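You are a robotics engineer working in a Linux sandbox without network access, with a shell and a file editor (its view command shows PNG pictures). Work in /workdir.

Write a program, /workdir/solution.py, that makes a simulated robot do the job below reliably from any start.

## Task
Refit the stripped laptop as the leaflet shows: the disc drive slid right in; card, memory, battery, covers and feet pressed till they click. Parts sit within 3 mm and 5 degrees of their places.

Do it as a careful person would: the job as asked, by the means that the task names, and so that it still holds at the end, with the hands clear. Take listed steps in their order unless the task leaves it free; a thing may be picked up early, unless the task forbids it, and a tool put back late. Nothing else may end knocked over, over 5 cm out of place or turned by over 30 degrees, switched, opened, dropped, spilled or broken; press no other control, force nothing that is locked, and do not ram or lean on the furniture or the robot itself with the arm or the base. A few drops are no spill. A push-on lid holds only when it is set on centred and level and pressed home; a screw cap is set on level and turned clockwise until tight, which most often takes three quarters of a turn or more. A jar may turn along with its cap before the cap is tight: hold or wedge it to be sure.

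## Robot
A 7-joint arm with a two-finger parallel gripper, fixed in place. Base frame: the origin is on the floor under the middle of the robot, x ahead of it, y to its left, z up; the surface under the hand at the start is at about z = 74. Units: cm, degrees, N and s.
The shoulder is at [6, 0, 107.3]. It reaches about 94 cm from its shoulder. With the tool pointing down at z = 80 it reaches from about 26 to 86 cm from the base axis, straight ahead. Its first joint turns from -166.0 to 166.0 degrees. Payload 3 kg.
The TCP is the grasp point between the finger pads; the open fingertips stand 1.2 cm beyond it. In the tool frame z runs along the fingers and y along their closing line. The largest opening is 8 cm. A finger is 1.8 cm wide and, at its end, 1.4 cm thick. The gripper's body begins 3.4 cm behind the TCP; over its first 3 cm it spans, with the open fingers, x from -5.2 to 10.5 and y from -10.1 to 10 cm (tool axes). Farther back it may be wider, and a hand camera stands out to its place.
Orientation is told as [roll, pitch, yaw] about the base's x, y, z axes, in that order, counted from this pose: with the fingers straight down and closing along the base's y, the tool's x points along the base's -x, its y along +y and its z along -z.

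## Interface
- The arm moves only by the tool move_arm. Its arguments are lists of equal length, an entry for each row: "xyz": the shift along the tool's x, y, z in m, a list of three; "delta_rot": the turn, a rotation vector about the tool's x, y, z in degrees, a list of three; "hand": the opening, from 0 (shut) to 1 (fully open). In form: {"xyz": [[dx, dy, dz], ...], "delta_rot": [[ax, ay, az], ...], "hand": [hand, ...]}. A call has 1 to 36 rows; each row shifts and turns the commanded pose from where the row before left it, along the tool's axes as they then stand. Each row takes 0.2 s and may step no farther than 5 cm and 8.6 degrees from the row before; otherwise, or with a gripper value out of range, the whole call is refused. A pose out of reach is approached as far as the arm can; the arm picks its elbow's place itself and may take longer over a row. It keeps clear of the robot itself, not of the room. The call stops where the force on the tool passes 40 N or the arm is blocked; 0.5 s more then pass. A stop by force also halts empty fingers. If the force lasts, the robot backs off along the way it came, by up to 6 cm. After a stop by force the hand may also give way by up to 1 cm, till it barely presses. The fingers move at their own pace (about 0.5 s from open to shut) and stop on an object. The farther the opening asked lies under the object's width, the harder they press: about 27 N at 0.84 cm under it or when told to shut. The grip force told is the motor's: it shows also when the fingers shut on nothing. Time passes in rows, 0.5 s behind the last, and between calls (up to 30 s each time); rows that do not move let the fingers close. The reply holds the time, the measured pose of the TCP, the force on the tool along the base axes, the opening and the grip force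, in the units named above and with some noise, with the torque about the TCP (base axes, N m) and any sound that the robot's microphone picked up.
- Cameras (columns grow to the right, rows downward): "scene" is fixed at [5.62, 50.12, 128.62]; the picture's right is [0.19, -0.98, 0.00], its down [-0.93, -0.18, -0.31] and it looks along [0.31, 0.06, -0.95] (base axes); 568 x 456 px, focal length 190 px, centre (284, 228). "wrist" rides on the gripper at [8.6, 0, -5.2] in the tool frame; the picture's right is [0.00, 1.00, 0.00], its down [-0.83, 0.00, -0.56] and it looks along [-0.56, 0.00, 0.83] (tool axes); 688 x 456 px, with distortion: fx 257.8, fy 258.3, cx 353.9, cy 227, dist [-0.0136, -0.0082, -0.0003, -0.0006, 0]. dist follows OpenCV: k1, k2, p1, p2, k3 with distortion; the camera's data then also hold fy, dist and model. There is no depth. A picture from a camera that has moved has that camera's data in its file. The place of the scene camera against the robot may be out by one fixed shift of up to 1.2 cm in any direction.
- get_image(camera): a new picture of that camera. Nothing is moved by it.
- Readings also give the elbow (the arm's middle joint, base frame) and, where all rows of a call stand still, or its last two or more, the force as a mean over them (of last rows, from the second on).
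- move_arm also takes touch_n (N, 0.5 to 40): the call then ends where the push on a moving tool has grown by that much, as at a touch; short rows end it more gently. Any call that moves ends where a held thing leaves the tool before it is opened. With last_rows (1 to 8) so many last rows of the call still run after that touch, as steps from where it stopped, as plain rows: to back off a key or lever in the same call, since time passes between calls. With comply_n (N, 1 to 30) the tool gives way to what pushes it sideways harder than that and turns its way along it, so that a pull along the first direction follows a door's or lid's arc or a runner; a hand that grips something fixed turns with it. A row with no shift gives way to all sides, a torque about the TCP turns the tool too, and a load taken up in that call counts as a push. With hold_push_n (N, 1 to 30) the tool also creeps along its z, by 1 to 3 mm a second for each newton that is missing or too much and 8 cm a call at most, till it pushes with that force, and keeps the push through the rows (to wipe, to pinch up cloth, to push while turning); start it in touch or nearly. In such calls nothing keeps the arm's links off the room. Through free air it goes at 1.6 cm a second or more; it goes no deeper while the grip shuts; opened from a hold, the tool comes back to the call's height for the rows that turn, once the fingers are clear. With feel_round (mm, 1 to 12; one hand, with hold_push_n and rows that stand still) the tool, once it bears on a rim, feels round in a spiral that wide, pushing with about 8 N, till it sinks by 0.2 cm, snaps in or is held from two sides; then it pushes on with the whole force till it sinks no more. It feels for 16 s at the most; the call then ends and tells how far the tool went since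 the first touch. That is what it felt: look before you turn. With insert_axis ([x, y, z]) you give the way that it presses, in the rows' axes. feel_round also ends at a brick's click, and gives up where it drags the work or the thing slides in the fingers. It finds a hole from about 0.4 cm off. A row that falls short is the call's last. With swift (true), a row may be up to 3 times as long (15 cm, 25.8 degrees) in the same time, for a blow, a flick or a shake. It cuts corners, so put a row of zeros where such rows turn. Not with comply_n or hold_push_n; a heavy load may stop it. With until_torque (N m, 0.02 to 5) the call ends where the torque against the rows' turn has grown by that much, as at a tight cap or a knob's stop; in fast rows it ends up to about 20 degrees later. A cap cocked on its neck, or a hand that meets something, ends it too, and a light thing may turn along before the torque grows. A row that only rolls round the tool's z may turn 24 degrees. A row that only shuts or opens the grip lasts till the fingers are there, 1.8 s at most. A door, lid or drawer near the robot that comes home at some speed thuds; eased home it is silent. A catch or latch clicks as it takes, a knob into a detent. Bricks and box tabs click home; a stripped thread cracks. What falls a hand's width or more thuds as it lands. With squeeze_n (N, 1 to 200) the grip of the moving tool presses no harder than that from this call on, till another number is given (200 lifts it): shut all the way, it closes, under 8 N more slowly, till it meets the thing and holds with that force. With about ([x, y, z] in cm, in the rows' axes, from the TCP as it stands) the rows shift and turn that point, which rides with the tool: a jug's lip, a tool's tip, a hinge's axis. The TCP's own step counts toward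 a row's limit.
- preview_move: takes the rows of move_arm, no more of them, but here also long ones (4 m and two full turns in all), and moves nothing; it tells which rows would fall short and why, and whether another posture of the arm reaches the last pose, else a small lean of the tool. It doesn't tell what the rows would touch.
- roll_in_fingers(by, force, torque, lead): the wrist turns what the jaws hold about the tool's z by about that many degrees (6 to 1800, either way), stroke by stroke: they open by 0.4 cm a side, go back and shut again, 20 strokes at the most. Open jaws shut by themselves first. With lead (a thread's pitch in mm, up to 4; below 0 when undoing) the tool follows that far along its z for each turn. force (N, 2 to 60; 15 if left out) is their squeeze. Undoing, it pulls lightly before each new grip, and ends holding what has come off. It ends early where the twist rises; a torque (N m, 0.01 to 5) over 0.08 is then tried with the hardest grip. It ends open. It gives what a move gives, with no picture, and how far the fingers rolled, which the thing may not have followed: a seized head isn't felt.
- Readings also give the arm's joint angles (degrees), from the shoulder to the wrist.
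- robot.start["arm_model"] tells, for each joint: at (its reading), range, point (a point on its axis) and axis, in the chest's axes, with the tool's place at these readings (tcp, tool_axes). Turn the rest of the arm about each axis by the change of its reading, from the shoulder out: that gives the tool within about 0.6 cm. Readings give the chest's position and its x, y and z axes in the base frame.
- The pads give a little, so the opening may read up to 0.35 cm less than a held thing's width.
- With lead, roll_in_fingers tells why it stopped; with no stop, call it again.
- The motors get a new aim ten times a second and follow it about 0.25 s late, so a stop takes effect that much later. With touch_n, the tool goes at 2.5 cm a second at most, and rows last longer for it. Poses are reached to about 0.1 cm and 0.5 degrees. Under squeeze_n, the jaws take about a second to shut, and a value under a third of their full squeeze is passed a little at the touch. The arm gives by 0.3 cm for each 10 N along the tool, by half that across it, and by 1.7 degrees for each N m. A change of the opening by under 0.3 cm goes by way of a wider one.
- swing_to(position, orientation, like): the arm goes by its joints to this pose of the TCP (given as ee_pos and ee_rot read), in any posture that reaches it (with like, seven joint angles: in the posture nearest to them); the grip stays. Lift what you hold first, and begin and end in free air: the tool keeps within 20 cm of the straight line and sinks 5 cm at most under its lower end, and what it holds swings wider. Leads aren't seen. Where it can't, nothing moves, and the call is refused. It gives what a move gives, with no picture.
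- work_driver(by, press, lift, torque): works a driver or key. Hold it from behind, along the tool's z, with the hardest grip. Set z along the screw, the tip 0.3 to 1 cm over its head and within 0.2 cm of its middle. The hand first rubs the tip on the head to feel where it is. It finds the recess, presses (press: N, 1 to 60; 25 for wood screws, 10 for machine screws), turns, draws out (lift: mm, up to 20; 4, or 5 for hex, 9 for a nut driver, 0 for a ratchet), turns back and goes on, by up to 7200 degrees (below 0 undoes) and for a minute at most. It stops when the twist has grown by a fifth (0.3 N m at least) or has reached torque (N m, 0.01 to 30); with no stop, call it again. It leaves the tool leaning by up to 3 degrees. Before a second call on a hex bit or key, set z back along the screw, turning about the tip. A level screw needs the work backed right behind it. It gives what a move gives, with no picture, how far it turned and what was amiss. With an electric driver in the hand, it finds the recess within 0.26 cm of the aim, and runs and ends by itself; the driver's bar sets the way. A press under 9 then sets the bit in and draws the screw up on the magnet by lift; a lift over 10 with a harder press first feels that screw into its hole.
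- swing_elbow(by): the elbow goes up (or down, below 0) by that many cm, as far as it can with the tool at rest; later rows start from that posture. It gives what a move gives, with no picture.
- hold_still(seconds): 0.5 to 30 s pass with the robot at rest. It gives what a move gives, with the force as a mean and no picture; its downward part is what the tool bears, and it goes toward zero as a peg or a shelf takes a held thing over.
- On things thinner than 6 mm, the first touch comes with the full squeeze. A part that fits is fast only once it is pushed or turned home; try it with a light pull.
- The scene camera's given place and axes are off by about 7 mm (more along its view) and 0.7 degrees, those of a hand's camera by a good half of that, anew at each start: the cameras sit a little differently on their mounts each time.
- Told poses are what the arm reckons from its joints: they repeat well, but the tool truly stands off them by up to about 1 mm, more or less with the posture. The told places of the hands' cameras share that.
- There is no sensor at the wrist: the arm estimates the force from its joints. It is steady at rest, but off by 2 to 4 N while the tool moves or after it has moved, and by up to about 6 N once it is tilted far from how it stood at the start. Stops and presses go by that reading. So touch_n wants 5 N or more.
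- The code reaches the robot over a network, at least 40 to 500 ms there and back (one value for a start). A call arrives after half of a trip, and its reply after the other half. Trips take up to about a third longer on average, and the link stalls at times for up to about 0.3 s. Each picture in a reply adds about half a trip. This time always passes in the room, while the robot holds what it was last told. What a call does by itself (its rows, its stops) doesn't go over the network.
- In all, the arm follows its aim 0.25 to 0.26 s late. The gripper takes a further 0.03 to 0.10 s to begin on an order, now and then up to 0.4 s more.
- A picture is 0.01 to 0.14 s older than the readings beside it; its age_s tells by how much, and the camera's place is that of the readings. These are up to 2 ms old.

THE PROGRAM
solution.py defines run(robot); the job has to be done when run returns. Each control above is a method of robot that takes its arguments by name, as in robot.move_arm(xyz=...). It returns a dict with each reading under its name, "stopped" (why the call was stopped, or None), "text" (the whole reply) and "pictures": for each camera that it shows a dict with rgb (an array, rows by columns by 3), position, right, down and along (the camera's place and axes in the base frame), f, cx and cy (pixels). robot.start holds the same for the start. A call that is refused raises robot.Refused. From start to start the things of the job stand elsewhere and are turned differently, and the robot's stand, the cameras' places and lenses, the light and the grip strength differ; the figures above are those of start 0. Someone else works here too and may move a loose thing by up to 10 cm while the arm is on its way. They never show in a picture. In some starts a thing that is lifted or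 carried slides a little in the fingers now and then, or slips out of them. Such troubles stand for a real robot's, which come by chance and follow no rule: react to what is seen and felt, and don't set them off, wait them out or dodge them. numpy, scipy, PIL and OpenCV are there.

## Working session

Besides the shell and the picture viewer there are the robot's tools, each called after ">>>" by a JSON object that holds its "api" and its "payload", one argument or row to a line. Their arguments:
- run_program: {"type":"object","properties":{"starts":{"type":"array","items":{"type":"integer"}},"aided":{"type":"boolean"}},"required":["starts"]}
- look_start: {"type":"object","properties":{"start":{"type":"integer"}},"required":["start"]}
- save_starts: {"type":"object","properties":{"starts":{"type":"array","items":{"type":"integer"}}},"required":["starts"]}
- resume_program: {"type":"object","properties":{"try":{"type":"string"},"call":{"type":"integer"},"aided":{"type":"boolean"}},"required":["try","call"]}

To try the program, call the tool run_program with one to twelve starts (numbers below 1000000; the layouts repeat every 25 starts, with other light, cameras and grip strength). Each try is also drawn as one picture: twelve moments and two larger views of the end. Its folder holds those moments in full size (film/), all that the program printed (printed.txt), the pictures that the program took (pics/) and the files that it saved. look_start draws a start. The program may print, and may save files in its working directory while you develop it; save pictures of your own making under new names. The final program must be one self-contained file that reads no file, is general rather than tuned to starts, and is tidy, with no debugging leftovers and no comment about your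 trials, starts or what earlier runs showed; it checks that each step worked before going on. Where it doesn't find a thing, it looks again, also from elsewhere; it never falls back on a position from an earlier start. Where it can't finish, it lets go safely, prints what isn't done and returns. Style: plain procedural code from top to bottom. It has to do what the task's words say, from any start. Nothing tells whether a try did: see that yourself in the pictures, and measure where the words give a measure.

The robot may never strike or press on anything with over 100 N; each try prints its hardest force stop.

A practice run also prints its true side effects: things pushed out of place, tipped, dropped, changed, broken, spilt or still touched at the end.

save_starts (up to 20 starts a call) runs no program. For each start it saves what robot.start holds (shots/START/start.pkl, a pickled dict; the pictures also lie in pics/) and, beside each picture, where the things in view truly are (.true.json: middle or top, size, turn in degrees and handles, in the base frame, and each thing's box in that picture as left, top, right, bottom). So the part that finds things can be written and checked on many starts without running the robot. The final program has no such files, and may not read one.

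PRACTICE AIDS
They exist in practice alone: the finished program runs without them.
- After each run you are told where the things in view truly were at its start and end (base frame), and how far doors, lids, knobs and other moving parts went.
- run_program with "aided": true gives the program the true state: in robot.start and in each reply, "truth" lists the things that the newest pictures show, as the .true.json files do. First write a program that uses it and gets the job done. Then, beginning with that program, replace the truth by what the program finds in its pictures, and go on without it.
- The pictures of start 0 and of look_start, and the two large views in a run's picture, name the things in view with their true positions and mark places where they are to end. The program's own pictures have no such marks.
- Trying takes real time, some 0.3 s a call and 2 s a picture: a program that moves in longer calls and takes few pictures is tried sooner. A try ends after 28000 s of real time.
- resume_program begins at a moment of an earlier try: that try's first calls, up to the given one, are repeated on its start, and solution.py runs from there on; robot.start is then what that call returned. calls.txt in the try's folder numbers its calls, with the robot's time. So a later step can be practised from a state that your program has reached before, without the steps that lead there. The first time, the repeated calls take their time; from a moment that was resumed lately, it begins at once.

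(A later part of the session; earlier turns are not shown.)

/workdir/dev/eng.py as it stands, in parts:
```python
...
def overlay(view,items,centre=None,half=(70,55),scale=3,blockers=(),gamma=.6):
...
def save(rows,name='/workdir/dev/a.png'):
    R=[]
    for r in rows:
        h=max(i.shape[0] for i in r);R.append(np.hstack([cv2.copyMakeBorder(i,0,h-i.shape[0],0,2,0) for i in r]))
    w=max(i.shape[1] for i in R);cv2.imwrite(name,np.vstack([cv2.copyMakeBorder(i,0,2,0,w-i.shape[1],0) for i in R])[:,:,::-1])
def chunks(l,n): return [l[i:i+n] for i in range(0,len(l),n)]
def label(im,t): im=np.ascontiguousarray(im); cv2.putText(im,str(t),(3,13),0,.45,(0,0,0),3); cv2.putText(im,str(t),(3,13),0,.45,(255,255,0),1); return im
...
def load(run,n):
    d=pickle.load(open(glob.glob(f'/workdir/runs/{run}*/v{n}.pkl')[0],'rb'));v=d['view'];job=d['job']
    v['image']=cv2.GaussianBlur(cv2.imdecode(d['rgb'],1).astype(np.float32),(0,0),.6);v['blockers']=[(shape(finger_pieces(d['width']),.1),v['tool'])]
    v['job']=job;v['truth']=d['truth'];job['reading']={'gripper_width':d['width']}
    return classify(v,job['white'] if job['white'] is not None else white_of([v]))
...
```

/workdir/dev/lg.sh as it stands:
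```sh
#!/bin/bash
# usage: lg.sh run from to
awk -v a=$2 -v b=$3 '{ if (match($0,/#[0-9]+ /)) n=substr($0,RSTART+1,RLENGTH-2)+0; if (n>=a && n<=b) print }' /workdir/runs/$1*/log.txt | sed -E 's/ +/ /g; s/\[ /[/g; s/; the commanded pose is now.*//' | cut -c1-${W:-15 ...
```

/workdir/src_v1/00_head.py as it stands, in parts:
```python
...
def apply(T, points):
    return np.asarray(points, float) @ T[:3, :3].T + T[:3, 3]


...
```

```bash
cd /workdir; W=130 dev/lg.sh 024_start6 650 690 | grep -v refit; echo ------; W=130 dev/lg.sh 024_start19 615 648 | grep -v refit
```

```text
#650 mo t1109 [0.13 9.87 6.06 1.5 0. 179.7 ] F [0.8 -0.9 -3.5] w 4.67
held [0.01 -0.01 -2.67 -0.22 -0.11 -0. ] yaw 180.0 s 0.82 at [0.13 9.81 3.4 -1.31 -0.01 -0.34] v651 True
put_in battery
 #652 mo t1111 [0.09 9.9 8.92 1.5 0. 179.7 ] F [1.3 -0.4 -4.1] w 4.67
 held [0.03 -0.03 -2.69 -0.41 -0.18 0. ] yaw 180.0 s 0.87 at [-0.06 9.04 6.23 -0.01 0.1 0.16] v654 True
 laptop [34.75 40.98 74.03] -45.40 s 0.81 (v654) True
 #655 mo t1115 [0.02 9.02 6.29 0.4 0. -179.9 ] F [0.1 0.1 -4.9] w 4.67
 held [0.04 -0.03 -2.69 -0.61 -0.19 0. ] yaw 180.0 s 0.84 at [-0.02 9.03 3.6 0.19 0.11 0.07] v656 True
 laptop [34.75 40.98 74. ] -45.44 s 0.80 (v656) True
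 #657 mo t1117 [-0.01 9.06 6.19 0.7 0.3 -179.86] F [0.3 -1.6 -2.3] w 4.67
 #658 mo t1118 [0.1 8.96 6.21 0.7 0.3 -179.86] F [0.7 -0.6 -2.7] w 4.67
 #659 mo t1119 [0.02 9.04 6.18 0.7 0.3 -179.86] F [1.6 -0.3 -3.4] w 4.67
 #660 mo t1120 [0.01 9.02 5.92 0.7 0.3 -179.86] F [-0.4 -0.4 -2.2] w 4.67
 #661 mo t1122 [0.02 9.02 5.67 0.7 0.3 -179.86] F [0.6 0.6 -3.4] w 4.67
 #662 mo t1123 [-0.03 9.03 5.43 0.7 0.3 -179.86] F [-0.7 -1. -2.4] w 4.67
 #663 mo t1124 [-0.01 9.04 5.32 0.7 0.3 -179.86] F [0.7 -0.6 -0.7] w 4.67
 #664 mo t1125 [-0.01 9.07 5.01 0.7 0.3 -179.86] F [0.4 0.1 0.7] w 4.67
 #665 mo t1126 [-0.01 9.07 4.73 0.7 0.3 -179.86] F [0.5 -0.3 0.5] w 4.67
 #666 mo t1128 [-0.01 9.06 4.68 0.6 0.3 -179.86] F [-1.1 1.5 1.3] w 4.67
 ease_in [0.03 9.02 4.07 0.61 0.19 -179.97] (2.1, np.float64(0.4)) left 0.61
 #667 mo t1129 [0. 9.09 4.58 0.7 0.3 -179.86] F [0.3 0.3 3.8] w 4.67
 #668 mo t1130 [-0.01 9.07 4.51 0.6 0.4 -179.86] F [-1.9 0.5 7.3] w 4.67
 #669 mo t1132 [-0.02 9.06 4.26 0.6 0.3 -179.86] F [-0.6 0.8 6.3] w 4.67
 ease_in [0.03 9.02 4.07 0.61 0.19 -179.97] (None, -0.25) left 0.19
 #670 mo t1133 [-0.01 9.06 4.26 0.6 0.3 -179.86] F [-0.6 3.7 -0.2] w 4.67
 #671 mo t1136 [-0.01 9.07 4.26 0.7 0.3 -179.86] F [0.6 1.4 -0.2] w 5.06
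 #672 mo t1138 [0.02 9.07 6.43 0.7 0.3 -179.86] F [1.1 -0.4 0.1] w 5.06
-> put_in True
inspect battery
 #673 mo t1139 [0.02 9.06 7.54 0.7 0.3 -179.86] F [1.4 -0.9 0.3] w 5.06
 #675 mo t1144 [-0.01 9.04 7.5 -0.1 0.1 48.74] F [1. -0. 0.1] w 7.97
 #678 mo t1149 [-0.03 9.02 7.51 -0.1 0.2 148.94] F [1.1 0.4 0.1] w 7.97
 laptop [34.77 40.98 73.99] -45.26 s 0.48 (v676,v679) True
 pin battery ([0. 8.87 1.42 -1.04 -0.11 -0.25],0.86) (v676,v679)
-> inspect [0. -0.14 0.04 -0.98 -0.13 -0.26]
press battery 0.45
 #681 mo t1158 [-0.03 9. 7.53 0. -0.2 0.16] F [0.6 -0.2 -0.1] w 0.0
 #682 mo t1160 [-0.01 8.88 5.06 0. -0.2 0.16] F [0.5 0.8 0.6] w 0.0
 #683 mo t1161 [0.02 8.88 4.78 0. -0.2 0.16] F [1.1 0.8 0.2] w 0.0
 #684 mo t1162 [-0.01 8.9 4.53 0. -0.1 0.16] F [-0.2 -0.1 0.5] w 0.0
 #685 mo t1164 [-0.01 8.9 4.52 0.1 -0.1 0.16] F [1.4 -2.2 5.7] w 0.0
 #686 mo t1165 [-0.01 8.91 4.52 0.1 0. 0.16] F [1.1 -4.1 10.3] w 0.0
 ease_in [0. 8.88 4.47 0. 0. 0. ] (np.float64(0.5380123758673818), -0.45, 0.45) left 0.05
 #687 mo t1170 [-0.04 9.1 4.55 0.2 0. 0.06] F [2. -0.1 8.9] w 0.0
 #688 mo t1172 [0.01 8.95 6.51 0. -0.2 0.16] F [1.6 0.1 0. ] w 0.0
-> press None
inspect battery
 #689 mo t1173 [0.03 8.96 7.5 0. -0.2 0.16] F [1.8 1.6 -0.8] w 0.0
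------
 #615 mo t924 [-0.1 9.91 8.91 1.6 -0.1 179.88] F [0.9 1.2 -3.5] w 4.68
 held [-0.02 -0.03 -2.6 -0.55 -0.1 -0. ] yaw 179.9 s 0.88 at [0. 8.99 6.17 0.03 0.07 -0.16] v617 True
 laptop [34.83 47.86 74.06] -45.22 s 0.80 (v617) True
 #618 mo t927 [-0. 8.97 6.19 0.5 0.1 179.92] F [-0.5 0.4 -3.2] w 4.68
 held [-0.01 -0.03 -2.59 -0.87 -0.1 -0. ] yaw 179.9 s 0.86 at [0.01 8.98 3.59 0.35 0.09 -0.11] v619 True
 laptop [34.85 47.89 74.08] -45.31 s 0.79 (v619) True
 #620 mo t928 [0.07 8.99 6.04 0.5 -0. -179.99] F [0.6 2.1 -3.9] w 4.68
 #621 mo t929 [-0.03 9.06 6.06 0.5 0.1 -179.99] F [-0. 1. -4.] w 4.68
 #622 mo t930 [-0.05 9.06 5.8 0.5 0.1 -179.99] F [0.4 2.5 -3.2] w 4.68
 #623 mo t931 [-0.06 9.06 5.56 0.5 0.1 -179.99] F [1.2 1.5 -4.1] w 4.68
 #624 mo t932 [-0.03 9.05 5.33 0.5 0.1 -179.99] F [0.7 1. -3.7] w 4.68
 #625 mo t933 [-0.08 9.1 5.13 0.5 0.1 -179.99] F [0.2 1.1 -0.4] w 4.68
 #626 mo t934 [-0.07 9.08 4.89 0.5 0.1 -179.99] F [-0.1 0.6 0. ] w 4.68
 #627 mo t934 [-0.08 9.08 4.61 0.5 0.1 -179.99] F [0.7 0.7 -0.9] w 4.68
 ease_in [-0.02 9.03 3.97 0.87 0.1 -179.93] (2.1, np.float64(0.48)) left 0.64
 #628 mo t936 [-0.08 9.1 4.5 0.5 -0. -179.99] F [0.8 0.1 2.8] w 4.68
 #629 mo t936 [-0.08 9.1 4.44 0.8 0.2 -179.89] F [1.1 2.6 5.5] w 4.68
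 #630 mo t938 [-0.08 9.1 4.33 0.8 0.2 -179.89] F [0.7 1. 8.4] w 4.68
 ease_in [-0.02 9.03 3.97 0.87 0.1 -179.93] (None, -0.25) left 0.36
 #631 mo t938 [-0.07 9.11 4.33 0.9 0.2 -179.89] F [-0.7 2.8 -0.4] w 4.68
 #632 mo t940 [-0.05 8.99 4.31 0.9 0.2 -179.89] F [0.3 1. -0.3] w 5.07
 #633 mo t941 [-0.05 9.01 6.56 0.8 0.1 -179.89] F [-0.3 0.8 -0.4] w 5.07
-> put_in True
inspect battery
 #634 mo t942 [-0.03 8.99 7.54 0.8 0.1 -179.99] F [0.3 1.8 -0.5] w 5.07
 #636 mo t947 [-0.05 9.01 7.5 -0.2 -0.3 52.11] F [0.4 1.1 -0.2] w 7.98
 #639 mo t951 [-0.03 9.01 7.54 0.1 -0. 152.11] F [-0.1 1.7 -0.7] w 7.98
 laptop [34.81 47.86 74.07] -45.23 s 0.81 (v637,v640) True
 pin battery ([-0. 9.12 1.78 -0.47 -0.23 -0.14],0.84) (v637,v640)
-> inspect [-0. 0.09 0.4 -0.54 -0.24 -0.15]
press battery 0.45
 #642 mo t959 [-0.03 9. 7.53 0.2 0.1 -0.17] F [0.3 0.3 -1. ] w 0.0
 #643 mo t960 [0. 9.1 5.37 0.2 0.1 -0.17] F [-0.2 1.6 0.1] w 0.0
 #644 mo t961 [-0. 9.13 5.13 0.2 0.1 -0.17] F [-0. 1.6 0. ] w 0.0
 #645 mo t962 [0.01 9.1 4.86 0.2 0.1 -0.17] F [-0.1 2.1 0.8] w 0.0
 #646 mo t963 [0. 9.1 4.86 0.2 -0. -0.17] F [0.6 -0.6 6.3] w 0.0
 #647 mo t964 [-0. 9.15 4.51 0.2 0.1 -0.17] F [0.6 0.5 4. ] w 0.0 ('heard', 'snap')
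 ease_in [-0. 9.11 4.47 0. 0. 0. ] (np.float64(0.8967562632565631), -0.45, 0.45) left 0.04
 #648 mo t966 [0.02 9.11 6.85 0.2 0.1 -0.17] F [0.8 1.6 -2.5] w 0.0
-> press None
===== 11 foot call 648
locate foot
```

```bash
cd /workdir && W=130 dev/lg.sh 024_start17 655 690 | grep -v refit; grep -n "pop\|snap" runs/024_start17/calls.txt | head; tail -3 runs/024_start17/calls.txt | cut -c1-300
```

```text
#655 mo t920 [0. 9.93 5.99 0.9 -0.3 -179.93] F [0.7 1.5 -2. ] w 4.66
held [-0.04 -0.02 -2.65 -0.23 0.26 0. ] yaw 180.0 s 0.76 at [0.03 9.91 3.34 -0.77 0.1 0.03] v656 True
put_in battery
 #657 mo t921 [0. 9.9 8.87 0.9 -0.3 -179.93] F [-1.8 1. -1.4] w 4.66
 held [-0.04 -0.03 -2.64 -0.41 0.29 -0. ] yaw 179.9 s 0.85 at [-0.04 9.03 6.23 0.11 0.08 -0.02] v659 True
 laptop [43.43 14.21 74.02] -89.98 s 0.87 (v659) True
 #660 mo t924 [-0.05 9.05 6.27 0.2 -0.3 179.99] F [-3.1 -1.1 -1.2] w 4.66
 held [-0.04 -0.03 -2.64 -0.61 0.29 0. ] yaw 179.9 s 0.83 at [-0.03 9.06 3.64 0.29 0.09 -0.09] v661 True
 laptop [43.45 14.25 74.04] -89.92 s 0.86 (v661) True
 #662 mo t925 [0. 9. 6.18 0.2 -0.3 179.92] F [-2.6 -0.6 -2.6] w 4.66
 #663 mo t926 [-0.09 9.08 6.07 0.2 -0.3 179.92] F [0.6 -1.4 -1.8] w 4.66
 #664 mo t927 [-0.01 9.04 6.08 0.5 -0. 179.92] F [-1.7 1.9 -3.1] w 4.66
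 #665 mo t928 [0.03 9. 5.83 0.6 -0. 179.92] F [-1.9 0. -1.8] w 4.66
 #666 mo t929 [0.01 9.01 5.58 0.5 -0. 179.92] F [-0.3 1.7 -1.5] w 4.66
 #667 mo t930 [-0.06 8.99 5.31 0.5 0.1 179.92] F [-1.3 0.2 -0.4] w 4.66
 #668 mo t930 [-0.04 9.01 5.15 0.5 -0. 179.92] F [-0.5 1.4 1.8] w 4.66
 #669 mo t932 [-0.02 9.01 4.77 0.5 -0. 179.92] F [-0.8 -0.6 1.1] w 4.66
 #670 mo t932 [-0.03 9.04 4.58 0.5 -0. 179.92] F [-1.3 0.2 1.8] w 4.66
 ease_in [-0.03 9.02 4.02 0.61 -0.29 -179.95] (2.1, np.float64(0.44)) left 0.56
 #671 mo t933 [-0.02 9.04 4.51 0.5 -0. 179.92] F [-0.6 -1.5 5.8] w 4.66
 #672 mo t934 [-0.04 9.04 4.4 0.4 -0. 179.92] F [1.4 -1. 8. ] w 4.66
 #673 mo t935 [-0.03 9.02 4.07 0.5 -0.1 179.82] F [1.7 -0.2 5.8] w 4.66 ('heard', 'snap')
 ease_in [-0.03 9.02 4.02 0.61 -0.29 -179.95] (None, -0.25) left 0.05
 #674 mo t936 [-0.03 9.02 4.06 0.5 -0.1 179.82] F [1.3 -0.6 1.6] w 4.66
 #675 mo t937 [-0.04 9.09 4. 0.5 -0.1 179.82] F [-1.3 -0.2 2.2] w 5.07 ('heard', 'pop')
 #676 mo t939 [-0.04 9.14 6.27 0.5 -0.1 179.82] F [1. 0.5 0.6] w 5.07
-> put_in True
inspect battery
 #677 mo t940 [-0.01 9.1 7.51 0.5 -0.1 179.82] F [0.2 -0. 1.7] w 5.07
 #679 mo t944 [0.03 9.01 7.49 -0.2 0. 57.12] F [-1.3 0.2 3.5] w 7.99
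 #682 mo t948 [0.03 8.99 7.49 -0.1 0.1 156.82] F [-1.8 1.5 1.2] w 7.99
 laptop [43.42 14.23 74.04] -89.96 s 0.54 (v680,v683) True
 pin battery ([0. 8.91 1.38 -0.81 -0.04 0.25],0.86) (v680,v683)
-> inspect [0. -0.11 0. -0.81 -0.04 0.26]
press battery 0.45
 #685 mo t953 [-0.01 8.98 7.46 -0. 0.1 179.96] F [-0.5 0.2 2.6] w 0.0
 #686 mo t955 [0.03 8.87 4.99 -0. 0.1 179.96] F [-2.5 -0.2 0.6] w 0.0
 #687 mo t956 [0.02 8.88 4.75 -0.1 0.1 179.96] F [-1.2 1.1 1.4] w 0.0
 #688 mo t957 [-0.01 8.9 4.54 -0. 0.1 179.96] F [-1. -0.1 0.5] w 0.0
 #689 mo t958 [-0.01 8.91 4.51 0. 0. 179.96] F [0.1 -1.4 6. ] w 0.0
 #690 mo t959 [-0.01 8.91 4.51 0. 0. 179.96] F [1.8 -3.8 13.1] w 0.0
 ease_in [0. 8.91 4.47 0. 0. 180. ] (np.float64(0.503337499534652), -0.45, 0.45) left 0.04
735 1031.8 s swing_to
736 1032.6 s move_arm
737 1032.6 s get_image
```

```bash
cd /workdir && ls runs | tail -22 | tr '\n' ' '; for r in $(grep -l "===== 10 battery" runs/*/log.txt); do echo $r $(grep "===== 1[01]" $r | tr '\n' ' '); done
```

```text
014_start21 015_start21 016_start21 017_start21 018_start21 018_start4 019_start2 020_start2 021_start0 021_start17 021_start21 021_start4 022_start0 022_start17 022_start21 022_start4 023_start17 023_start4 024_start0 024_start17 024_start19 024_start6 runs/013_start21/log.txt ===== 10 battery call 504 ===== 11 foot call 512
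runs/014_start21/log.txt ===== 10 battery call 465 ===== 11 foot call 558
runs/018_start21/log.txt ===== 10 battery call 684 ===== 11 foot call 978
runs/018_start4/log.txt ===== 10 battery call 707 ===== 11 foot call 943
runs/023_start4/log.txt ===== 10 battery call 448 ===== 11 foot call 577
runs/024_start0/log.txt ===== 10 battery call 466
runs/024_start17/log.txt ===== 10 battery call 600
runs/024_start19/log.txt ===== 10 battery call 560 ===== 11 foot call 648
runs/024_start6/log.txt ===== 10 battery call 596
```

```bash
cd /workdir && W=120 dev/lg.sh 023_start4 474 577 | grep -v "refit\|^ *laptop" | awk '!/ 7\.[45][0-9]? | 12\.0?[0-9]? /' | cut -c1-115
```

```text
 #474 mo t642 [0.07 9.06 5.7 -0.6 -0.1 -179.96] F [0.5 -0.8 -1.3] w 4.69
 held [0.08 0.03 -2.12 0.65 0.14 -0. ] yaw 179.9 s 0.84 at [-0.02 9.06 3.57 -0.06 0.02 -0.01] v475 True
 #476 mo t643 [0.04 9.12 5.56 -0.5 -0.1 179.99] F [-0.3 -1.2 -1.8] w 4.69
 #477 mo t644 [0.04 9.12 5.58 -0.6 -0.1 179.99] F [-0.2 -1.1 -2.4] w 4.69
 #478 mo t645 [0.16 9.12 5.69 -0.6 -0.1 179.99] F [-0.4 -0.8 -3.7] w 4.69
 #479 mo t646 [0.13 9.01 5.58 -0.6 -0.1 179.99] F [0.1 -0.7 -3.3] w 4.69
 #480 mo t647 [0.09 9.06 5.34 -0.6 -0.1 179.99] F [-0.2 -0.2 -3.5] w 4.69
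 #481 mo t648 [0.04 9.06 5.16 -0.6 0.2 179.99] F [-0.4 0.4 -0.8] w 4.69
 #482 mo t649 [-0.01 9.04 4.84 -0.5 -0. 179.99] F [-3. -0.4 -1. ] w 4.69
 #483 mo t650 [-0.02 9.1 4.63 -0.6 -0. -179.91] F [-3.1 -0.9 1.1] w 4.69
 ease_in [0.09 9.1 3.5 -0.65 -0.14 -179.93] (2.1, np.float64(1.04)) left 1.13
 #484 mo t651 [-0.01 9.01 4.63 -0.7 0. -179.81] F [-3.4 2.1 -0.4] w 4.69
 #485 mo t652 [0.06 8.89 4.54 -0.7 0. -179.81] F [-1.2 0.8 0.6] w 6.28
 #486 mo t654 [0.11 8.86 6.77 -0.7 0. -179.81] F [0.6 -1. -1.7] w 6.28
-> put_in True
inspect battery
-> inspect [-0.04 0.02 0.31 5.85 -0.41 -0.18]
press battery 0.45
 #496 mo t672 [-0.06 8.99 5.33 0.2 0. 0.03] F [-1.1 -0.1 1.3] w 0.0
 #497 mo t672 [-0.04 9.11 5.22 0.2 0. 0.03] F [-1.2 -0.9 1.4] w 0.0
 #498 mo t673 [-0.05 8.98 5.34 0.2 0. 0.03] F [-0.3 -1.1 1. ] w 0.0
 #499 mo t674 [-0.04 9.07 5.22 0.2 0. 0.03] F [-0.7 -1.1 1.6] w 0.0
 #500 mo t675 [-0.04 9.08 5.01 0.2 0. 0.03] F [-0.6 -0.9 2.3] w 0.0
 #501 mo t676 [-0.04 9.09 4.78 0.2 0. 0.03] F [-0.5 -1.2 1.8] w 0.0
 #502 mo t677 [-0.05 9.09 4.5 0.2 0. 0.03] F [-0.4 -0.5 0.4] w 0.0
 #503 mo t678 [-0.05 9.11 4.49 0.2 0. 0.03] F [-0.1 -2.8 6.7] w 0.0
 #504 mo t679 [-0.05 9.11 4.49 0.2 0. 0.03] F [0.4 -5.2 12.1] w 0.0
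 ease_in [-0.04 9.04 4.47 0. 0. -0. ] (np.float64(0.8120440003225724), -0.45, 0.45) left 0.02
 #505 mo t685 [-0.07 9.07 4.49 0.2 0. 0.03] F [-2.5 -3.5 10.4] w 0.0
 #506 mo t686 [-0. 9. 6.45 0.1 -0. 0.03] F [0.4 0.6 -0.9] w 0.0
-> press None
inspect battery
-> inspect [-0.01 -0.08 -0.01 0.08 0.22 0.38]
press battery 0.70
 #516 mo t703 [-0.02 9.03 5.03 0.1 -0. 0.04] F [-0.8 -0.6 0.8] w 0.0
 #517 mo t704 [-0.03 8.91 4.94 0.1 -0. 0.04] F [-0.8 -0.7 0.6] w 0.0
 #518 mo t705 [-0.04 8.92 4.67 0.1 -0. 0.04] F [-0.6 -0.4 0.7] w 0.0
 #519 mo t706 [-0.03 8.93 4.48 0.1 -0. 0.04] F [-0.5 -0.8 2.2] w 0.0
 #520 mo t707 [-0.03 8.93 4.48 0.1 -0. 0.04] F [-0.1 -3.2 8.1] w 0.0
 #521 mo t708 [-0.04 8.94 4.48 0.1 -0. 0.04] F [0.4 -5.2 12.7] w 0.0
 #522 mo t709 [-0.04 8.95 4.48 0.1 -0. 0.04] F [0.8 -6.9 17. ] w 0.0
 ease_in [-0.01 8.94 4.47 0. 0. 0. ] (0.5, -0.7, 0.7) left 0.01
 #523 mo t714 [0. 9.15 4.47 0.3 -0. 0.04] F [-1.6 -1.8 16.5] w 0.0
 #524 mo t716 [0.06 8.99 6.23 0.1 -0. 0.04] F [-0.5 -0.8 -1. ] w 0.0
-> press None
inspect battery
-> inspect [0. -0.01 0.18 4.09 -0.38 -0.21]
locate battery
 pin battery ([-0.01 9.74 1.39 -1.34 0.27 0.01],0.89) (v534,v537)
-> locate True
grasp ((0, np.float64(0.5)), '[0. 9.8 3.92 1.34 -0.27 -179.99]', 5.75, 'lift', np.float64(0.6))
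grip battery (0,0.50) [4.36 -53.44 -71.48 0. 0. -134.76] 4.75 5.75
 #539 mo t739 [0.03 9.83 6.33 1.3 -0.2 -179.95] F [-1.6 0.6 -0.1] w 5.8
 #541 mo t740 [0.03 9.81 4.48 1.3 -0.2 -179.95] F [-0.1 -1.1 0.5] w 5.8
 #542 mo t741 [0.03 9.81 4.21 1.3 -0.2 -179.95] F [-0.1 -1.4 0.8] w 5.8
 #543 mo t742 [0.03 9.79 3.94 1.3 -0.2 -179.95] F [-0.7 -0.3 1.7] w 5.8
 ease_in [-0. 9.81 3.92 1.33 -0.21 179.94] (np.float64(0.55),) left 0.01
 #544 mo t744 [0.03 9.78 3.94 1.3 -0.2 -179.95] F [-0.5 -0.4 1.5] w 4.67
-> grip True
#545 mo t745 [0.01 9.73 5.92 1.4 -0.2 -179.95] F [-1.6 -0.8 -3.2] w 4.67
held [0.02 -0.02 -2.53 -0.14 0.19 -0. ] yaw 179.8 s 0.81 at [-0.02 9.69 3.39 -1.16 0.08 -0.09] v546 True
put_in battery
 #547 mo t747 [0.03 9.77 8.74 1.4 -0.2 -179.95] F [-0.9 -1.1 -3.5] w 4.67
 held [0.02 -0.02 -2.53 -0.35 0.17 -0. ] yaw 179.8 s 0.86 at [0.01 9.04 6.24 0.3 -0.12 -0.11] v549 True
 #550 mo t750 [0.07 9.01 6.14 0.4 0. -179.95] F [-0.9 -1.5 -2.4] w 4.67
 held [0.02 -0.02 -2.52 -0.58 0.17 -0. ] yaw 179.8 s 0.85 at [0.04 9.01 3.61 -0.01 -0.03 -0.13] v551 True
 #552 mo t751 [0.02 9.09 5.99 0.6 0. 179.97] F [-0.1 -1.4 -2.4] w 4.67
 #553 mo t752 [0.06 9.1 5.73 0.5 -0. 179.97] F [-0.4 -1.4 -2.4] w 4.67
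 #554 mo t753 [0.04 9.11 5.51 0.5 -0. 179.97] F [-0.3 -0.8 -2.1] w 4.67
 #555 mo t754 [0.04 9.12 5.23 0.5 -0. 179.97] F [-0.5 -1.1 -2.3] w 4.67
 #556 mo t755 [0.02 9.09 5.07 0.4 0. 179.97] F [-0.2 1.1 0.4] w 4.67
 #557 mo t756 [0.04 9.1 4.81 0.6 0. 179.97] F [-0.3 -0.3 0.8] w 4.67
 #558 mo t757 [0.05 9.09 4.54 0.6 0. 179.97] F [0.1 -0.9 1.2] w 4.67
 ease_in [0.03 9.1 3.9 0.58 -0.17 -179.84] (2.1, np.float64(0.56)) left 0.64
 #559 mo t758 [0.06 8.99 4.5 0.3 -0. 179.87] F [0.7 2.1 0.6] w 4.67
 #560 mo t760 [0.06 8.99 4.51 0.3 0. 179.97] F [-0.1 -1.2 0.9] w 6.28
 #561 mo t762 [0.04 8.94 6.63 0.7 -0.1 179.97] F [-0.8 0.1 0. ] w 6.28
-> put_in True
inspect battery
-> inspect [-0.01 -0.02 0.62 0. -0.13 -0.2 ]
press battery 0.45
 #571 mo t779 [0. 9.01 5.58 -0.3 -0.2 -0.05] F [-0.8 -0.3 1.6] w 0.0
 #572 mo t780 [0.03 9.02 5.33 -0.3 -0.2 -0.05] F [-0.9 0.2 1.2] w 0.0
 #573 mo t781 [0. 9.01 5.13 -0.2 -0.2 -0.05] F [-1.1 1.1 1.5] w 0.0
 #574 mo t782 [-0. 9.03 4.99 -0.1 -0.1 -0.05] F [-0.4 1.6 6.3] w 0.0
 #575 mo t783 [-0. 9.05 4.93 0.1 -0.1 -0.05] F [-0.8 -0.5 8.4] w 0.0
 #576 mo t784 [0.03 9.05 4.59 0.1 -0.1 -0.05] F [-0.7 -0.1 8.1] w 0.0 ('heard', 'snap')
 ease_in [-0.01 9. 4.47 0. 0. 0. ] (np.float64(1.1212433489613005), -0.45, 0.45) left 0.12
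 #577 mo t786 [0. 8.9 6.78 -0.1 -0.2 -0.05] F [-0.1 -0.3 -0.9] w 0.0
-> press None
===== 11 foot call 577
locate foot
```

```bash
cd /workdir && grep -A14 "^parts" runs/024_start19/log.txt | tail -3; W=130 dev/lg.sh 024_start19 648 892 | grep -v "refit\|^ *laptop\| mo t" | cut -c1-130
```

```text
   foot None 
   foot None
===== 0 processor call 38
-> press None
===== 11 foot call 648
locate foot
 pin foot ([28.74 -20.71 1.38 0.09 89.98 -150.81],0.15) (v653,v656)
 search foot [40.55 12.84 81.55]
 pin foot ([22.16 5.06 0.05 -0.17 -0.1 116.89],0.69) (v660,v663)
 -> search True
 pin foot ([20.89 4.3 0.83 90. 0.03 -171.56],0.11) (v667,v670)
 search foot [54.02 35.68 81.57]
 pin foot ([45.89 -3.65 0.85 89.98 0.11 89.59],0.28) (v674,v677)
 pin foot ([45.91 10.02 0.23 -0.17 -0.03 48.3 ],0.65) (v674,v677)
 pin foot ([44.19 -3.39 1.59 0.1 89.95 177.46],0.28) (v674,v677)
 pin foot ([46.37 -6.09 0.16 -0.02 0.05 89.62],0.24) (v674,v677)
 pin foot ([27.62 4.32 0.15 -0.1 -0.09 130.81],0.64) (v674,v677)
 pin foot ([16.56 2.36 0.43 -0.14 -0. 88.98],0.38) (v674,v677)
 pin foot ([45.93 10.04 0.25 -0.15 0.01 48.02],0.63) (v674,v677)
 pin foot ([16.63 0.12 1.01 90. -0.04 60.08],0.28) (v674,v677)
 pin foot ([16.63 3.53 1.3 -0.3 89.97 77.55],0.41) (v674,v677)
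 pin foot ([47.45 9.07 0.17 0.04 0.01 -144.29],0.30) (v674,v677)
 pin foot ([17.16 -3.67 1.33 -0.04 90.05 110.81],0.35) (v674,v677)
 pin foot ([43.89 8.82 0.16 -0.04 -0.01 -162.6 ],0.31) (v674,v677)
 pin foot ([48.43 24.13 1.36 -0. 90.02 87.3 ],0.22) (v674,v677)
 pin foot ([47.46 -1.59 1.35 0.09 90. 177.81],0.23) (v674,v677)
 pin foot ([44.49 -5.72 1.37 0.05 90. 171.07],0.21) (v674,v677)
 pin foot ([48.44 27.95 0.15 -0. 0.04 89.79],0.31) (v674,v677)
 -> search True
 pin foot ([46.19 10.2 -0.1 -0.08 -0.29 50.66],0.64) (v681,v684)
-> locate True
grasp ((0, np.float64(0.0)), '[46.18 10.19 1.75 -0.29 0.08 140.66]', 4.2, 'lift', np.float64(0.0))
grip foot (0,0.00) [9.46 -58.42 -72.22 0. 0. 135.23] 2.40 4.20
 ease_in [46.14 10.15 1.75 -0.29 0.07 140.7 ] (np.float64(0.8),) left 0.04
-> grip True
held [0. -0. -1.89 0.01 0.59 0. ] yaw -89.9 s 0.60 at [46.12 10.22 1.98 -0.61 -0.23 50.68] v697 True
put_in foot
 held [0.52 0.01 -2.07 -0.22 31.31 0. ] yaw -90.0 s 0.69 at [13.53 9.29 5.26 -30.94 -0.26 0.19] v700 True
-> put_in False
set_aside foot
 ease_in [-11.01 -1.27 4.76 0.22 -31.31 29.96] (0.55,) left 0.22
-> set_aside None
locate foot
 pin foot ([-9.95 -0.58 3.1 0.04 -0.42 120.63],0.55) (v722,v725)
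 search foot [27.73 54.56 81.59]
 pin foot ([-38.89 -20.11 0.99 0.01 -0.04 179.7 ],0.50) (v729,v732)
 pin foot ([-43.67 -20.12 1.04 -0. -0. -179.2 ],0.66) (v729,v732)
 pin foot ([-17.83 -9.95 0.14 -0. -0. 111.6 ],0.37) (v729,v732)
 pin foot ([-17.92 5.49 -0.02 -0.03 0.02 90.4 ],0.47) (v729,v732)
 pin foot ([-18.88 -7.2 0.47 90. 0. 90.89],0.41) (v729,v732)
 pin foot ([28.28 4.27 0.88 90.11 -0.04 -161.65],0.67) (v729,v732)
 pin foot ([-19. 2.28 0.34 90. -0. 91.28],0.50) (v729,v732)
 pin foot ([-17.87 -0.44 0.13 -0. -0.01 69.17],0.35) (v729,v732)
 pin foot ([-44.19 -20.95 1.35 -0.02 89.99 169.46],0.51) (v729,v732)
 pin foot ([-18.64 -5.64 0.84 90. -0.03 66.41],0.34) (v729,v732)
 pin foot ([-18.81 8.1 0.86 90. 0.02 130.71],0.31) (v729,v732)
 pin foot ([27.49 3.92 0.82 90. 0.09 129.76],0.67) (v729,v732)
 pin foot ([-18.48 -12.43 0.72 90.04 0.05 115.58],0.31) (v729,v732)
 pin foot ([-17.78 -2.26 0.12 0.01 0. 59.58],0.35) (v729,v732)
 -> search True
 pin foot ([27.63 4.39 0.18 -0.42 0.12 129.73],0.65) (v736,v739)
-> locate True
grasp ((0, np.float64(0.0)), '[27.62 4.38 2.03 -0.12 -0.42 39.73]', 4.2, 'lift', np.float64(0.0))
grip foot (0,0.00) [9.77 -58.44 -72.2 0. 0. 135.5 ] 2.40 4.20
 ease_in [27.65 4.39 2.03 -0.12 -0.42 39.79] (np.float64(0.8),) left -0.00
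-> grip True
held [0.66 0.03 -2.01 0.03 30.73 -0. ] yaw -90.2 s 0.71 at [28.08 4.79 1.99 -30.41 -0.46 -50.5 ] v752 True
put_in foot
-> put_in False
set_aside foot
 no travel [-9.66 -2.09 4.75 -0.03 -30.73 90.2 ] None [31.7, 30.9, -0.2, 115.8, -0.6, 33.2, 37.8]
 ease_in [-11.06 -1.33 4.75 -0.03 -30.73 30.2 ] (0.55,) left 1.44
-> set_aside None
locate foot
 pin foot ([-9.92 -0.44 3.84 90.2 -0.6 116.92],0.69) (v771,v774)
-> locate True
grasp ((0, np.float64(0.0)), '[-8.02 0.5 4.74 0.42 43.21 26.69]', 3.4, 'lift', None)
grip foot (0,0.00) [10.42 -59.07 -71.94 0. -47. 135.5 ] 2.40 3.40
 ease_in [-8.04 0.52 4.74 0.42 43.21 26.84] (np.float64(0.8),) left -0.04
-> grip True
held [-0.91 -0. -2.07 -0.3 44.1 0. ] yaw -89.9 s 0.87 at [-9.91 -0.44 5.77 -87.38 0.65 -62.87] v790 True
put_in foot
-> put_in False
set_aside foot
 ease_in [-10.49 -0.51 5.3 0.3 -44.1 -0.09] (0.55,) left 0.41
-> set_aside None
locate foot
 pin foot ([-10.05 -0.51 3.13 0.14 -0.25 92.91],0.59) (v813,v816)
-> locate True
grasp ((0, np.float64(0.0)), '[-10.05 -0.52 4.98 0.25 0.14 2.91]', 4.2, 'lift', np.float64(0.0))
grip foot (0,0.00) [9.77 -58.44 -72.2 0. 0. 135.5 ] 2.40 4.20
 ease_in [-10.08 -0.5 4.98 0.25 0.14 2.89] (np.float64(0.8),) left 0.09
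-> grip True
held [0. -0.03 -2.01 0.14 -2.17 -0. ] yaw -89.8 s 0.59 at [-10.07 -0.47 5.08 1.92 0.27 -86.93] v828 True
put_in foot
 held [0.05 -0.02 -2.01 0.13 -1.06 0. ] yaw -89.8 s 0.47 at [13.46 8.87 5.38 -1.28 0.11 -0.12] v832 True
 held [0.11 -0.02 -2.02 0.1 0.56 0. ] yaw -89.6 s 0.68 at [13.5 8.85 3.64 -1.83 -0.11 0.22] v834 True
 ease_in [13.48 8.67 4.74 -0.1 -0.56 89.6 ] (0.8, np.float64(-0.28)) left 0.25
 held [0.1 0. -2.04 0.08 1.73 0. ] yaw -89.6 s 0.72 at [13.47 8.8 3.66 -1.43 -0.16 0.26] v843 True
 ease_in [13.5 8.63 4.75 -0.08 -1.73 89.57] (0.8, np.float64(-0.28)) left -0.12
-> put_in True
inspect foot
 pin foot ([13.48 8.76 2.63 0.2 -0.16 -0.79],0.56) (v855,v858)
-> inspect [-0.01 -0.02 -0.09 1.46 -0.8 -0.67]
press foot 0.45
 ease_in [13.49 8.78 5.52 0. 0. 90. ] (0.5, -0.45, 0.45) left -0.10
-> press None
inspect foot
 pin foot ([13.48 8.76 2.63 0.19 -0.19 -0.52],0.58) (v870,v873)
-> inspect [-0.01 -0.02 -0.08 1.4 -0.75 -0.51]
press foot 0.70
 ease_in [13.49 8.78 5.52 0. 0. 90. ] (0.5, -0.7, 0.7) left -0.12
-> press None
inspect foot
 pin foot ([13.49 8.75 2.64 0.16 -0.1 -0.14],0.57) (v886,v889)
-> inspect [-0. -0.01 -0.08 1.72 -0.69 -0.12]
```

```bash
cd /workdir && cat dev/ov.py dev/eng.py; ls runs/024_start19/pics | sed -n '1,3p'; ls runs/024_start19/*.pkl | wc -l
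```

```text
exec(open('/workdir/dev/eng.py').read())
# usage: ov.py run x,y,z half n1 n2 ... : laptop and parts drawn
c=eval(sys.argv[2]);h=int(sys.argv[3]);out=[]
for n in sys.argv[4:]:
    v=load(sys.argv[1],n);job=v['job'];items=things_besides(job,None)
    out.append(label(overlay(v,items,apply(job['laptop'],c),half=(h,int(h*.75)),scale=225/h),n))
save(chunks(out,3))
import glob,pickle,os,sys,time
for f in sorted(glob.glob('/workdir/src/*.py')): exec(compile(open(f).read(),f,'exec'),globals())
np.set_printoptions(suppress=True,linewidth=200,precision=2)
def views21():
    out={}
    for n,v in pickle.load(open('/workdir/dev/views21.pkl','rb')).items():
        K=v['K'];w=make_view(dict(rgb=v['rgb'],f=K[0,0],fy=K[1,1],cx=K[0,2],cy=K[1,2],dist=v['dist'],position=v['C'],right=v['R'][:,0],down=v['R'][:,1],along=v['R'][:,2]))
        c0=pose(v['C0']);c0[:3,:3]=v['R0'];w['tool']=c0@inverse(M0);w['blockers']=[(shape(finger_pieces(8)),w['tool'])];out[n]=w
    return out
M0=pose([8.6,0,-5.2]);a=np.radians(34.25);M0[:3,:3]=np.array([[0,1,0],[-np.cos(a),0,-np.sin(a)],[-np.sin(a),0,np.cos(a)]]).T
def overlay(view,items,centre=None,half=(70,55),scale=3,blockers=(),gamma=.6):
    H,W=view['image'].shape[:2]
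    c=np.array([W//2,H//2]) if centre is None else project(view,np.array(centre,float)).round().astype(int)
    if centre is None: half=(W//2-1,H//2-1)
    c=np.clip(c,0,[W-1,H-1])
    im=cv2.getRectSubPix((255*(view['image']/255)**gamma).astype(np.uint8),(2*half[0]+1,2*half[1]+1),(int(c[0]),int(c[1])))
    im=cv2.resize(im,None,fx=scale,fy=scale,interpolation=cv2.INTER_CUBIC if scale>1 else cv2.INTER_AREA)
    for k,(th,T) in enumerate(items):
        P=apply(T,th['points']);P=P[in_sight(view,P,list(items)+list(blockers))]
        for u in (project(view,P)-c+half+.5)*scale:
            x,y=int(round(u[0])),int(round(u[1]))
            if x>0 and y>0: im[y-1:y+1,x-1:x+1]=[(255,0,0),(255,0,255),(0,255,255)][min(k,2)]
    return im[::-1,::-1].copy()
def save(rows,name='/workdir/dev/a.png'):
    R=[]
    for r in rows:
        h=max(i.shape[0] for i in r);R.append(np.hstack([cv2.copyMakeBorder(i,0,h-i.shape[0],0,2,0) for i in r]))
    w=max(i.shape[1] for i in R);cv2.imwrite(name,np.vstack([cv2.copyMakeBorder(i,0,2,0,w-i.shape[1],0) for i in R])[:,:,::-1])
def chunks(l,n): return [l[i:i+n] for i in range(0,len(l),n)]
def label(im,t): im=np.ascontiguousarray(im); cv2.putText(im,str(t),(3,13),0,.45,(0,0,0),3); cv2.putText(im,str(t),(3,13),0,.45,(255,255,0),1); return im
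if os.path.exists('/workdir/dev/a.png'): os.remove('/workdir/dev/a.png')
def line_report(name,thing,pieces,obs,thr=0.025):
    E=[p for p in pieces if p[0]=='edge'];rows={}
    for v,T,bl in obs:
        P,g,o,c,seen=match_edges(v,thing,T,bl,3)
        for l,gi,oi,ci in zip(thing['lines'][seen],g@T[:3,:3],o,c): rows.setdefault(l,[]).append((*gi,oi,ci))
    for l,r in sorted(rows.items()):
        r=np.array(r);d=np.zeros(3)
        if r[:,4].sum()<12 and r[:,4].mean()>.3:continue
        for s in(4,3,2,1.5,1.5):
            w=trust(r[:,3]-r[:,:3]@d,r[:,4],s);d=np.linalg.solve((r[:,:3].T*w)@r[:,:3]+np.eye(3)*(100+w.sum()*3),(r[:,:3].T*w)@r[:,3])
        sup=np.mean(r[:,4]*np.exp(-(r[:,3]-r[:,:3]@d)**2/1.5))
        if length(d)>thr and len(r)>10: print('  ',name,np.array(E[l][1]),np.array(E[l][2]),'d',d,'n',len(r),'sup %.2f'%sup)

exec(open('/workdir/dev/xlib.py').read())
def survey_of(path):
    S=pickle.load(open(path,'rb'))
    for v in S['views']: v['image']=v['image'].astype(np.float32);v['blockers']=[(shape(finger_pieces(8),.1),v['tool'])]
    T={}
    for tr in S['truth']:
        for t in tr or []: T[(t['name'],round(t['centre'][0]),round(t['centre'][1]))]=t
    S['things']=list(T.values());S['P']=truth_poses(S['things'])
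    return S
def load(run,n):
    d=pickle.load(open(glob.glob(f'/workdir/runs/{run}*/v{n}.pkl')[0],'rb'));v=d['view'];job=d['job']
    v['image']=cv2.GaussianBlur(cv2.imdecode(d['rgb'],1).astype(np.float32),(0,0),.6);v['blockers']=[(shape(finger_pieces(d['width']),.1),v['tool'])]
    v['job']=job;v['truth']=d['truth'];job['reading']={'gripper_width':d['width']}
    return classify(v,job['white'] if job['white'] is not None else white_of([v]))
def rel(job,T):
    R=inverse(job['laptop'])@T;return np.r_[R[:3,3],gap(np.eye(4),pose(yaw=-yaw_of(R))@R)[3:5],yaw_of(R)]
000_scene.json
000_scene.png
000_wrist.json
177
```

```bash
cd /workdir && cat > dev/t1.py <<'E'
exec(open('/workdir/dev/eng.py').read())
out=[]
for n,c in ((771,[-9.9,-.45,3.9]),(774,[-9.9,-.45,3.9]),(790,[-9.9,-.45,5.8]),(813,[-10,-.5,3.9]),(816,[-10,-.5,3.9]),(828,[-10,-.5,5.8]),(736,[27.6,4.4,.9]),(752,[27.6,4.4,2.9]),(700,[13.5,8.8,6])):
    v=load('024_start19',n);job=v['job']
    out.append(label(overlay(v,[],apply(job['laptop'],c),half=(70,55),scale=3),n))
save(chunks(out,3))
for n in(722,771,813,889):
    v=load('024_start19',n)
    for t in v['truth']:
        if 'foot' in t['name']: print(n,{k:x for k,x in t.items() if k not in('name','box')})
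E
python3 dev/t1.py
```

```text
722 {'centre': [27.5, 54.6, 78.0], 'size': [2.4, 1.4, 1.6], 'yaw': 76.0, 'tilt': 0, 'foot_top_z': [77.2, 78.8]}
722 {'centre': [57.3, 31.3, 75.1], 'size': [2.4, 1.4, 1.6], 'yaw': 86.0, 'tilt': 0, 'foot_top_z': [74.3, 75.9]}
771 {'centre': [28.3, 54.5, 77.9], 'size': [2.4, 1.4, 1.6], 'yaw': 71.0, 'tilt': 90, 'foot_top_z': [77.2, 78.6]}
771 {'centre': [25.7, 55.3, 77.9], 'size': [2.4, 1.4, 1.6], 'yaw': 68.0, 'tilt': 90, 'foot_top_z': [77.2, 78.6]}
813 {'centre': [27.4, 54.7, 78.0], 'size': [2.4, 1.4, 1.6], 'yaw': 48.0, 'tilt': 180, 'foot_top_z': [77.2, 78.8]}
813 {'centre': [25.6, 55.2, 77.9], 'size': [2.4, 1.4, 1.6], 'yaw': 55.0, 'tilt': 90, 'foot_top_z': [77.2, 78.6]}
889 {'centre': [50.6, 44.5, 77.5], 'size': [2.4, 1.4, 1.6], 'yaw': 135.0, 'tilt': 180, 'foot_top_z': [76.7, 78.3]}
889 {'centre': [25.9, 56.1, 77.9], 'size': [2.4, 1.4, 1.6], 'yaw': 60.0, 'tilt': 90, 'foot_top_z': [77.2, 78.6]}
```

View /workdir/dev/a.png

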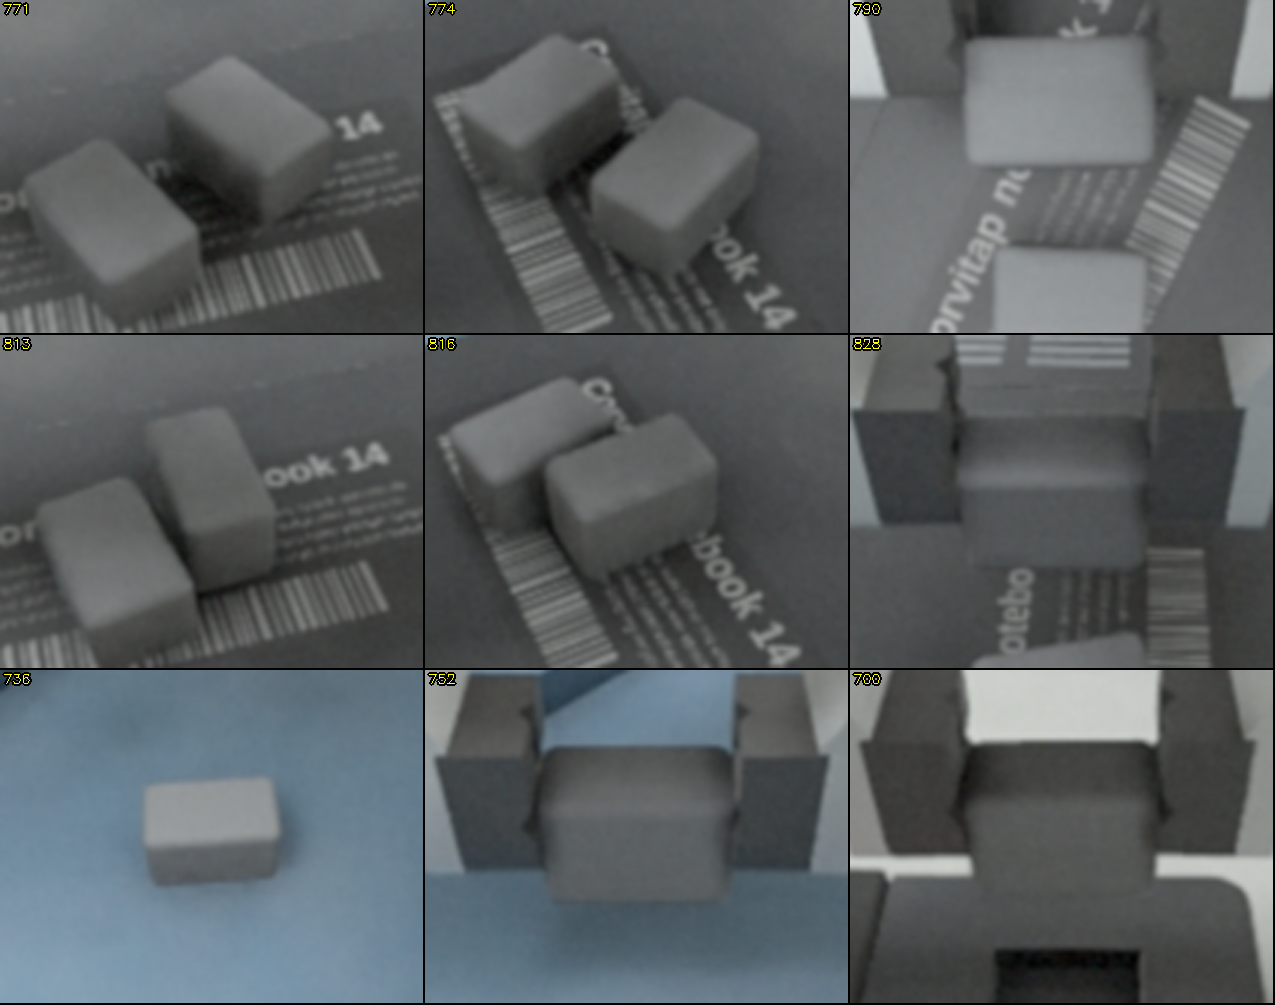

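```bash
cd /workdir && cat > dev/t1.py <<'E'
exec(open('/workdir/dev/eng.py').read())
out=[]
for n,c in ((771,[-10.8,-1,3.9]),(790,[-9.9,-.45,5.8]),(828,[-10,-.5,5.8]),(752,[27.6,4.4,2.9])):
    v=load('024_start19',n);job=v['job']
    im=overlay(v,[],apply(job['laptop'],c),half=(62,48),scale=5,gamma=1).astype(float)
    lo,hi=np.percentile(im[100:-100,150:-150],[1,99]);im=np.clip((im-lo)/(hi-lo)*255,0,255).astype(np.uint8)
    out.append(label(im,n))
save(chunks(out,2))
E
python3 dev/t1.py
```

```text
(no output)
```

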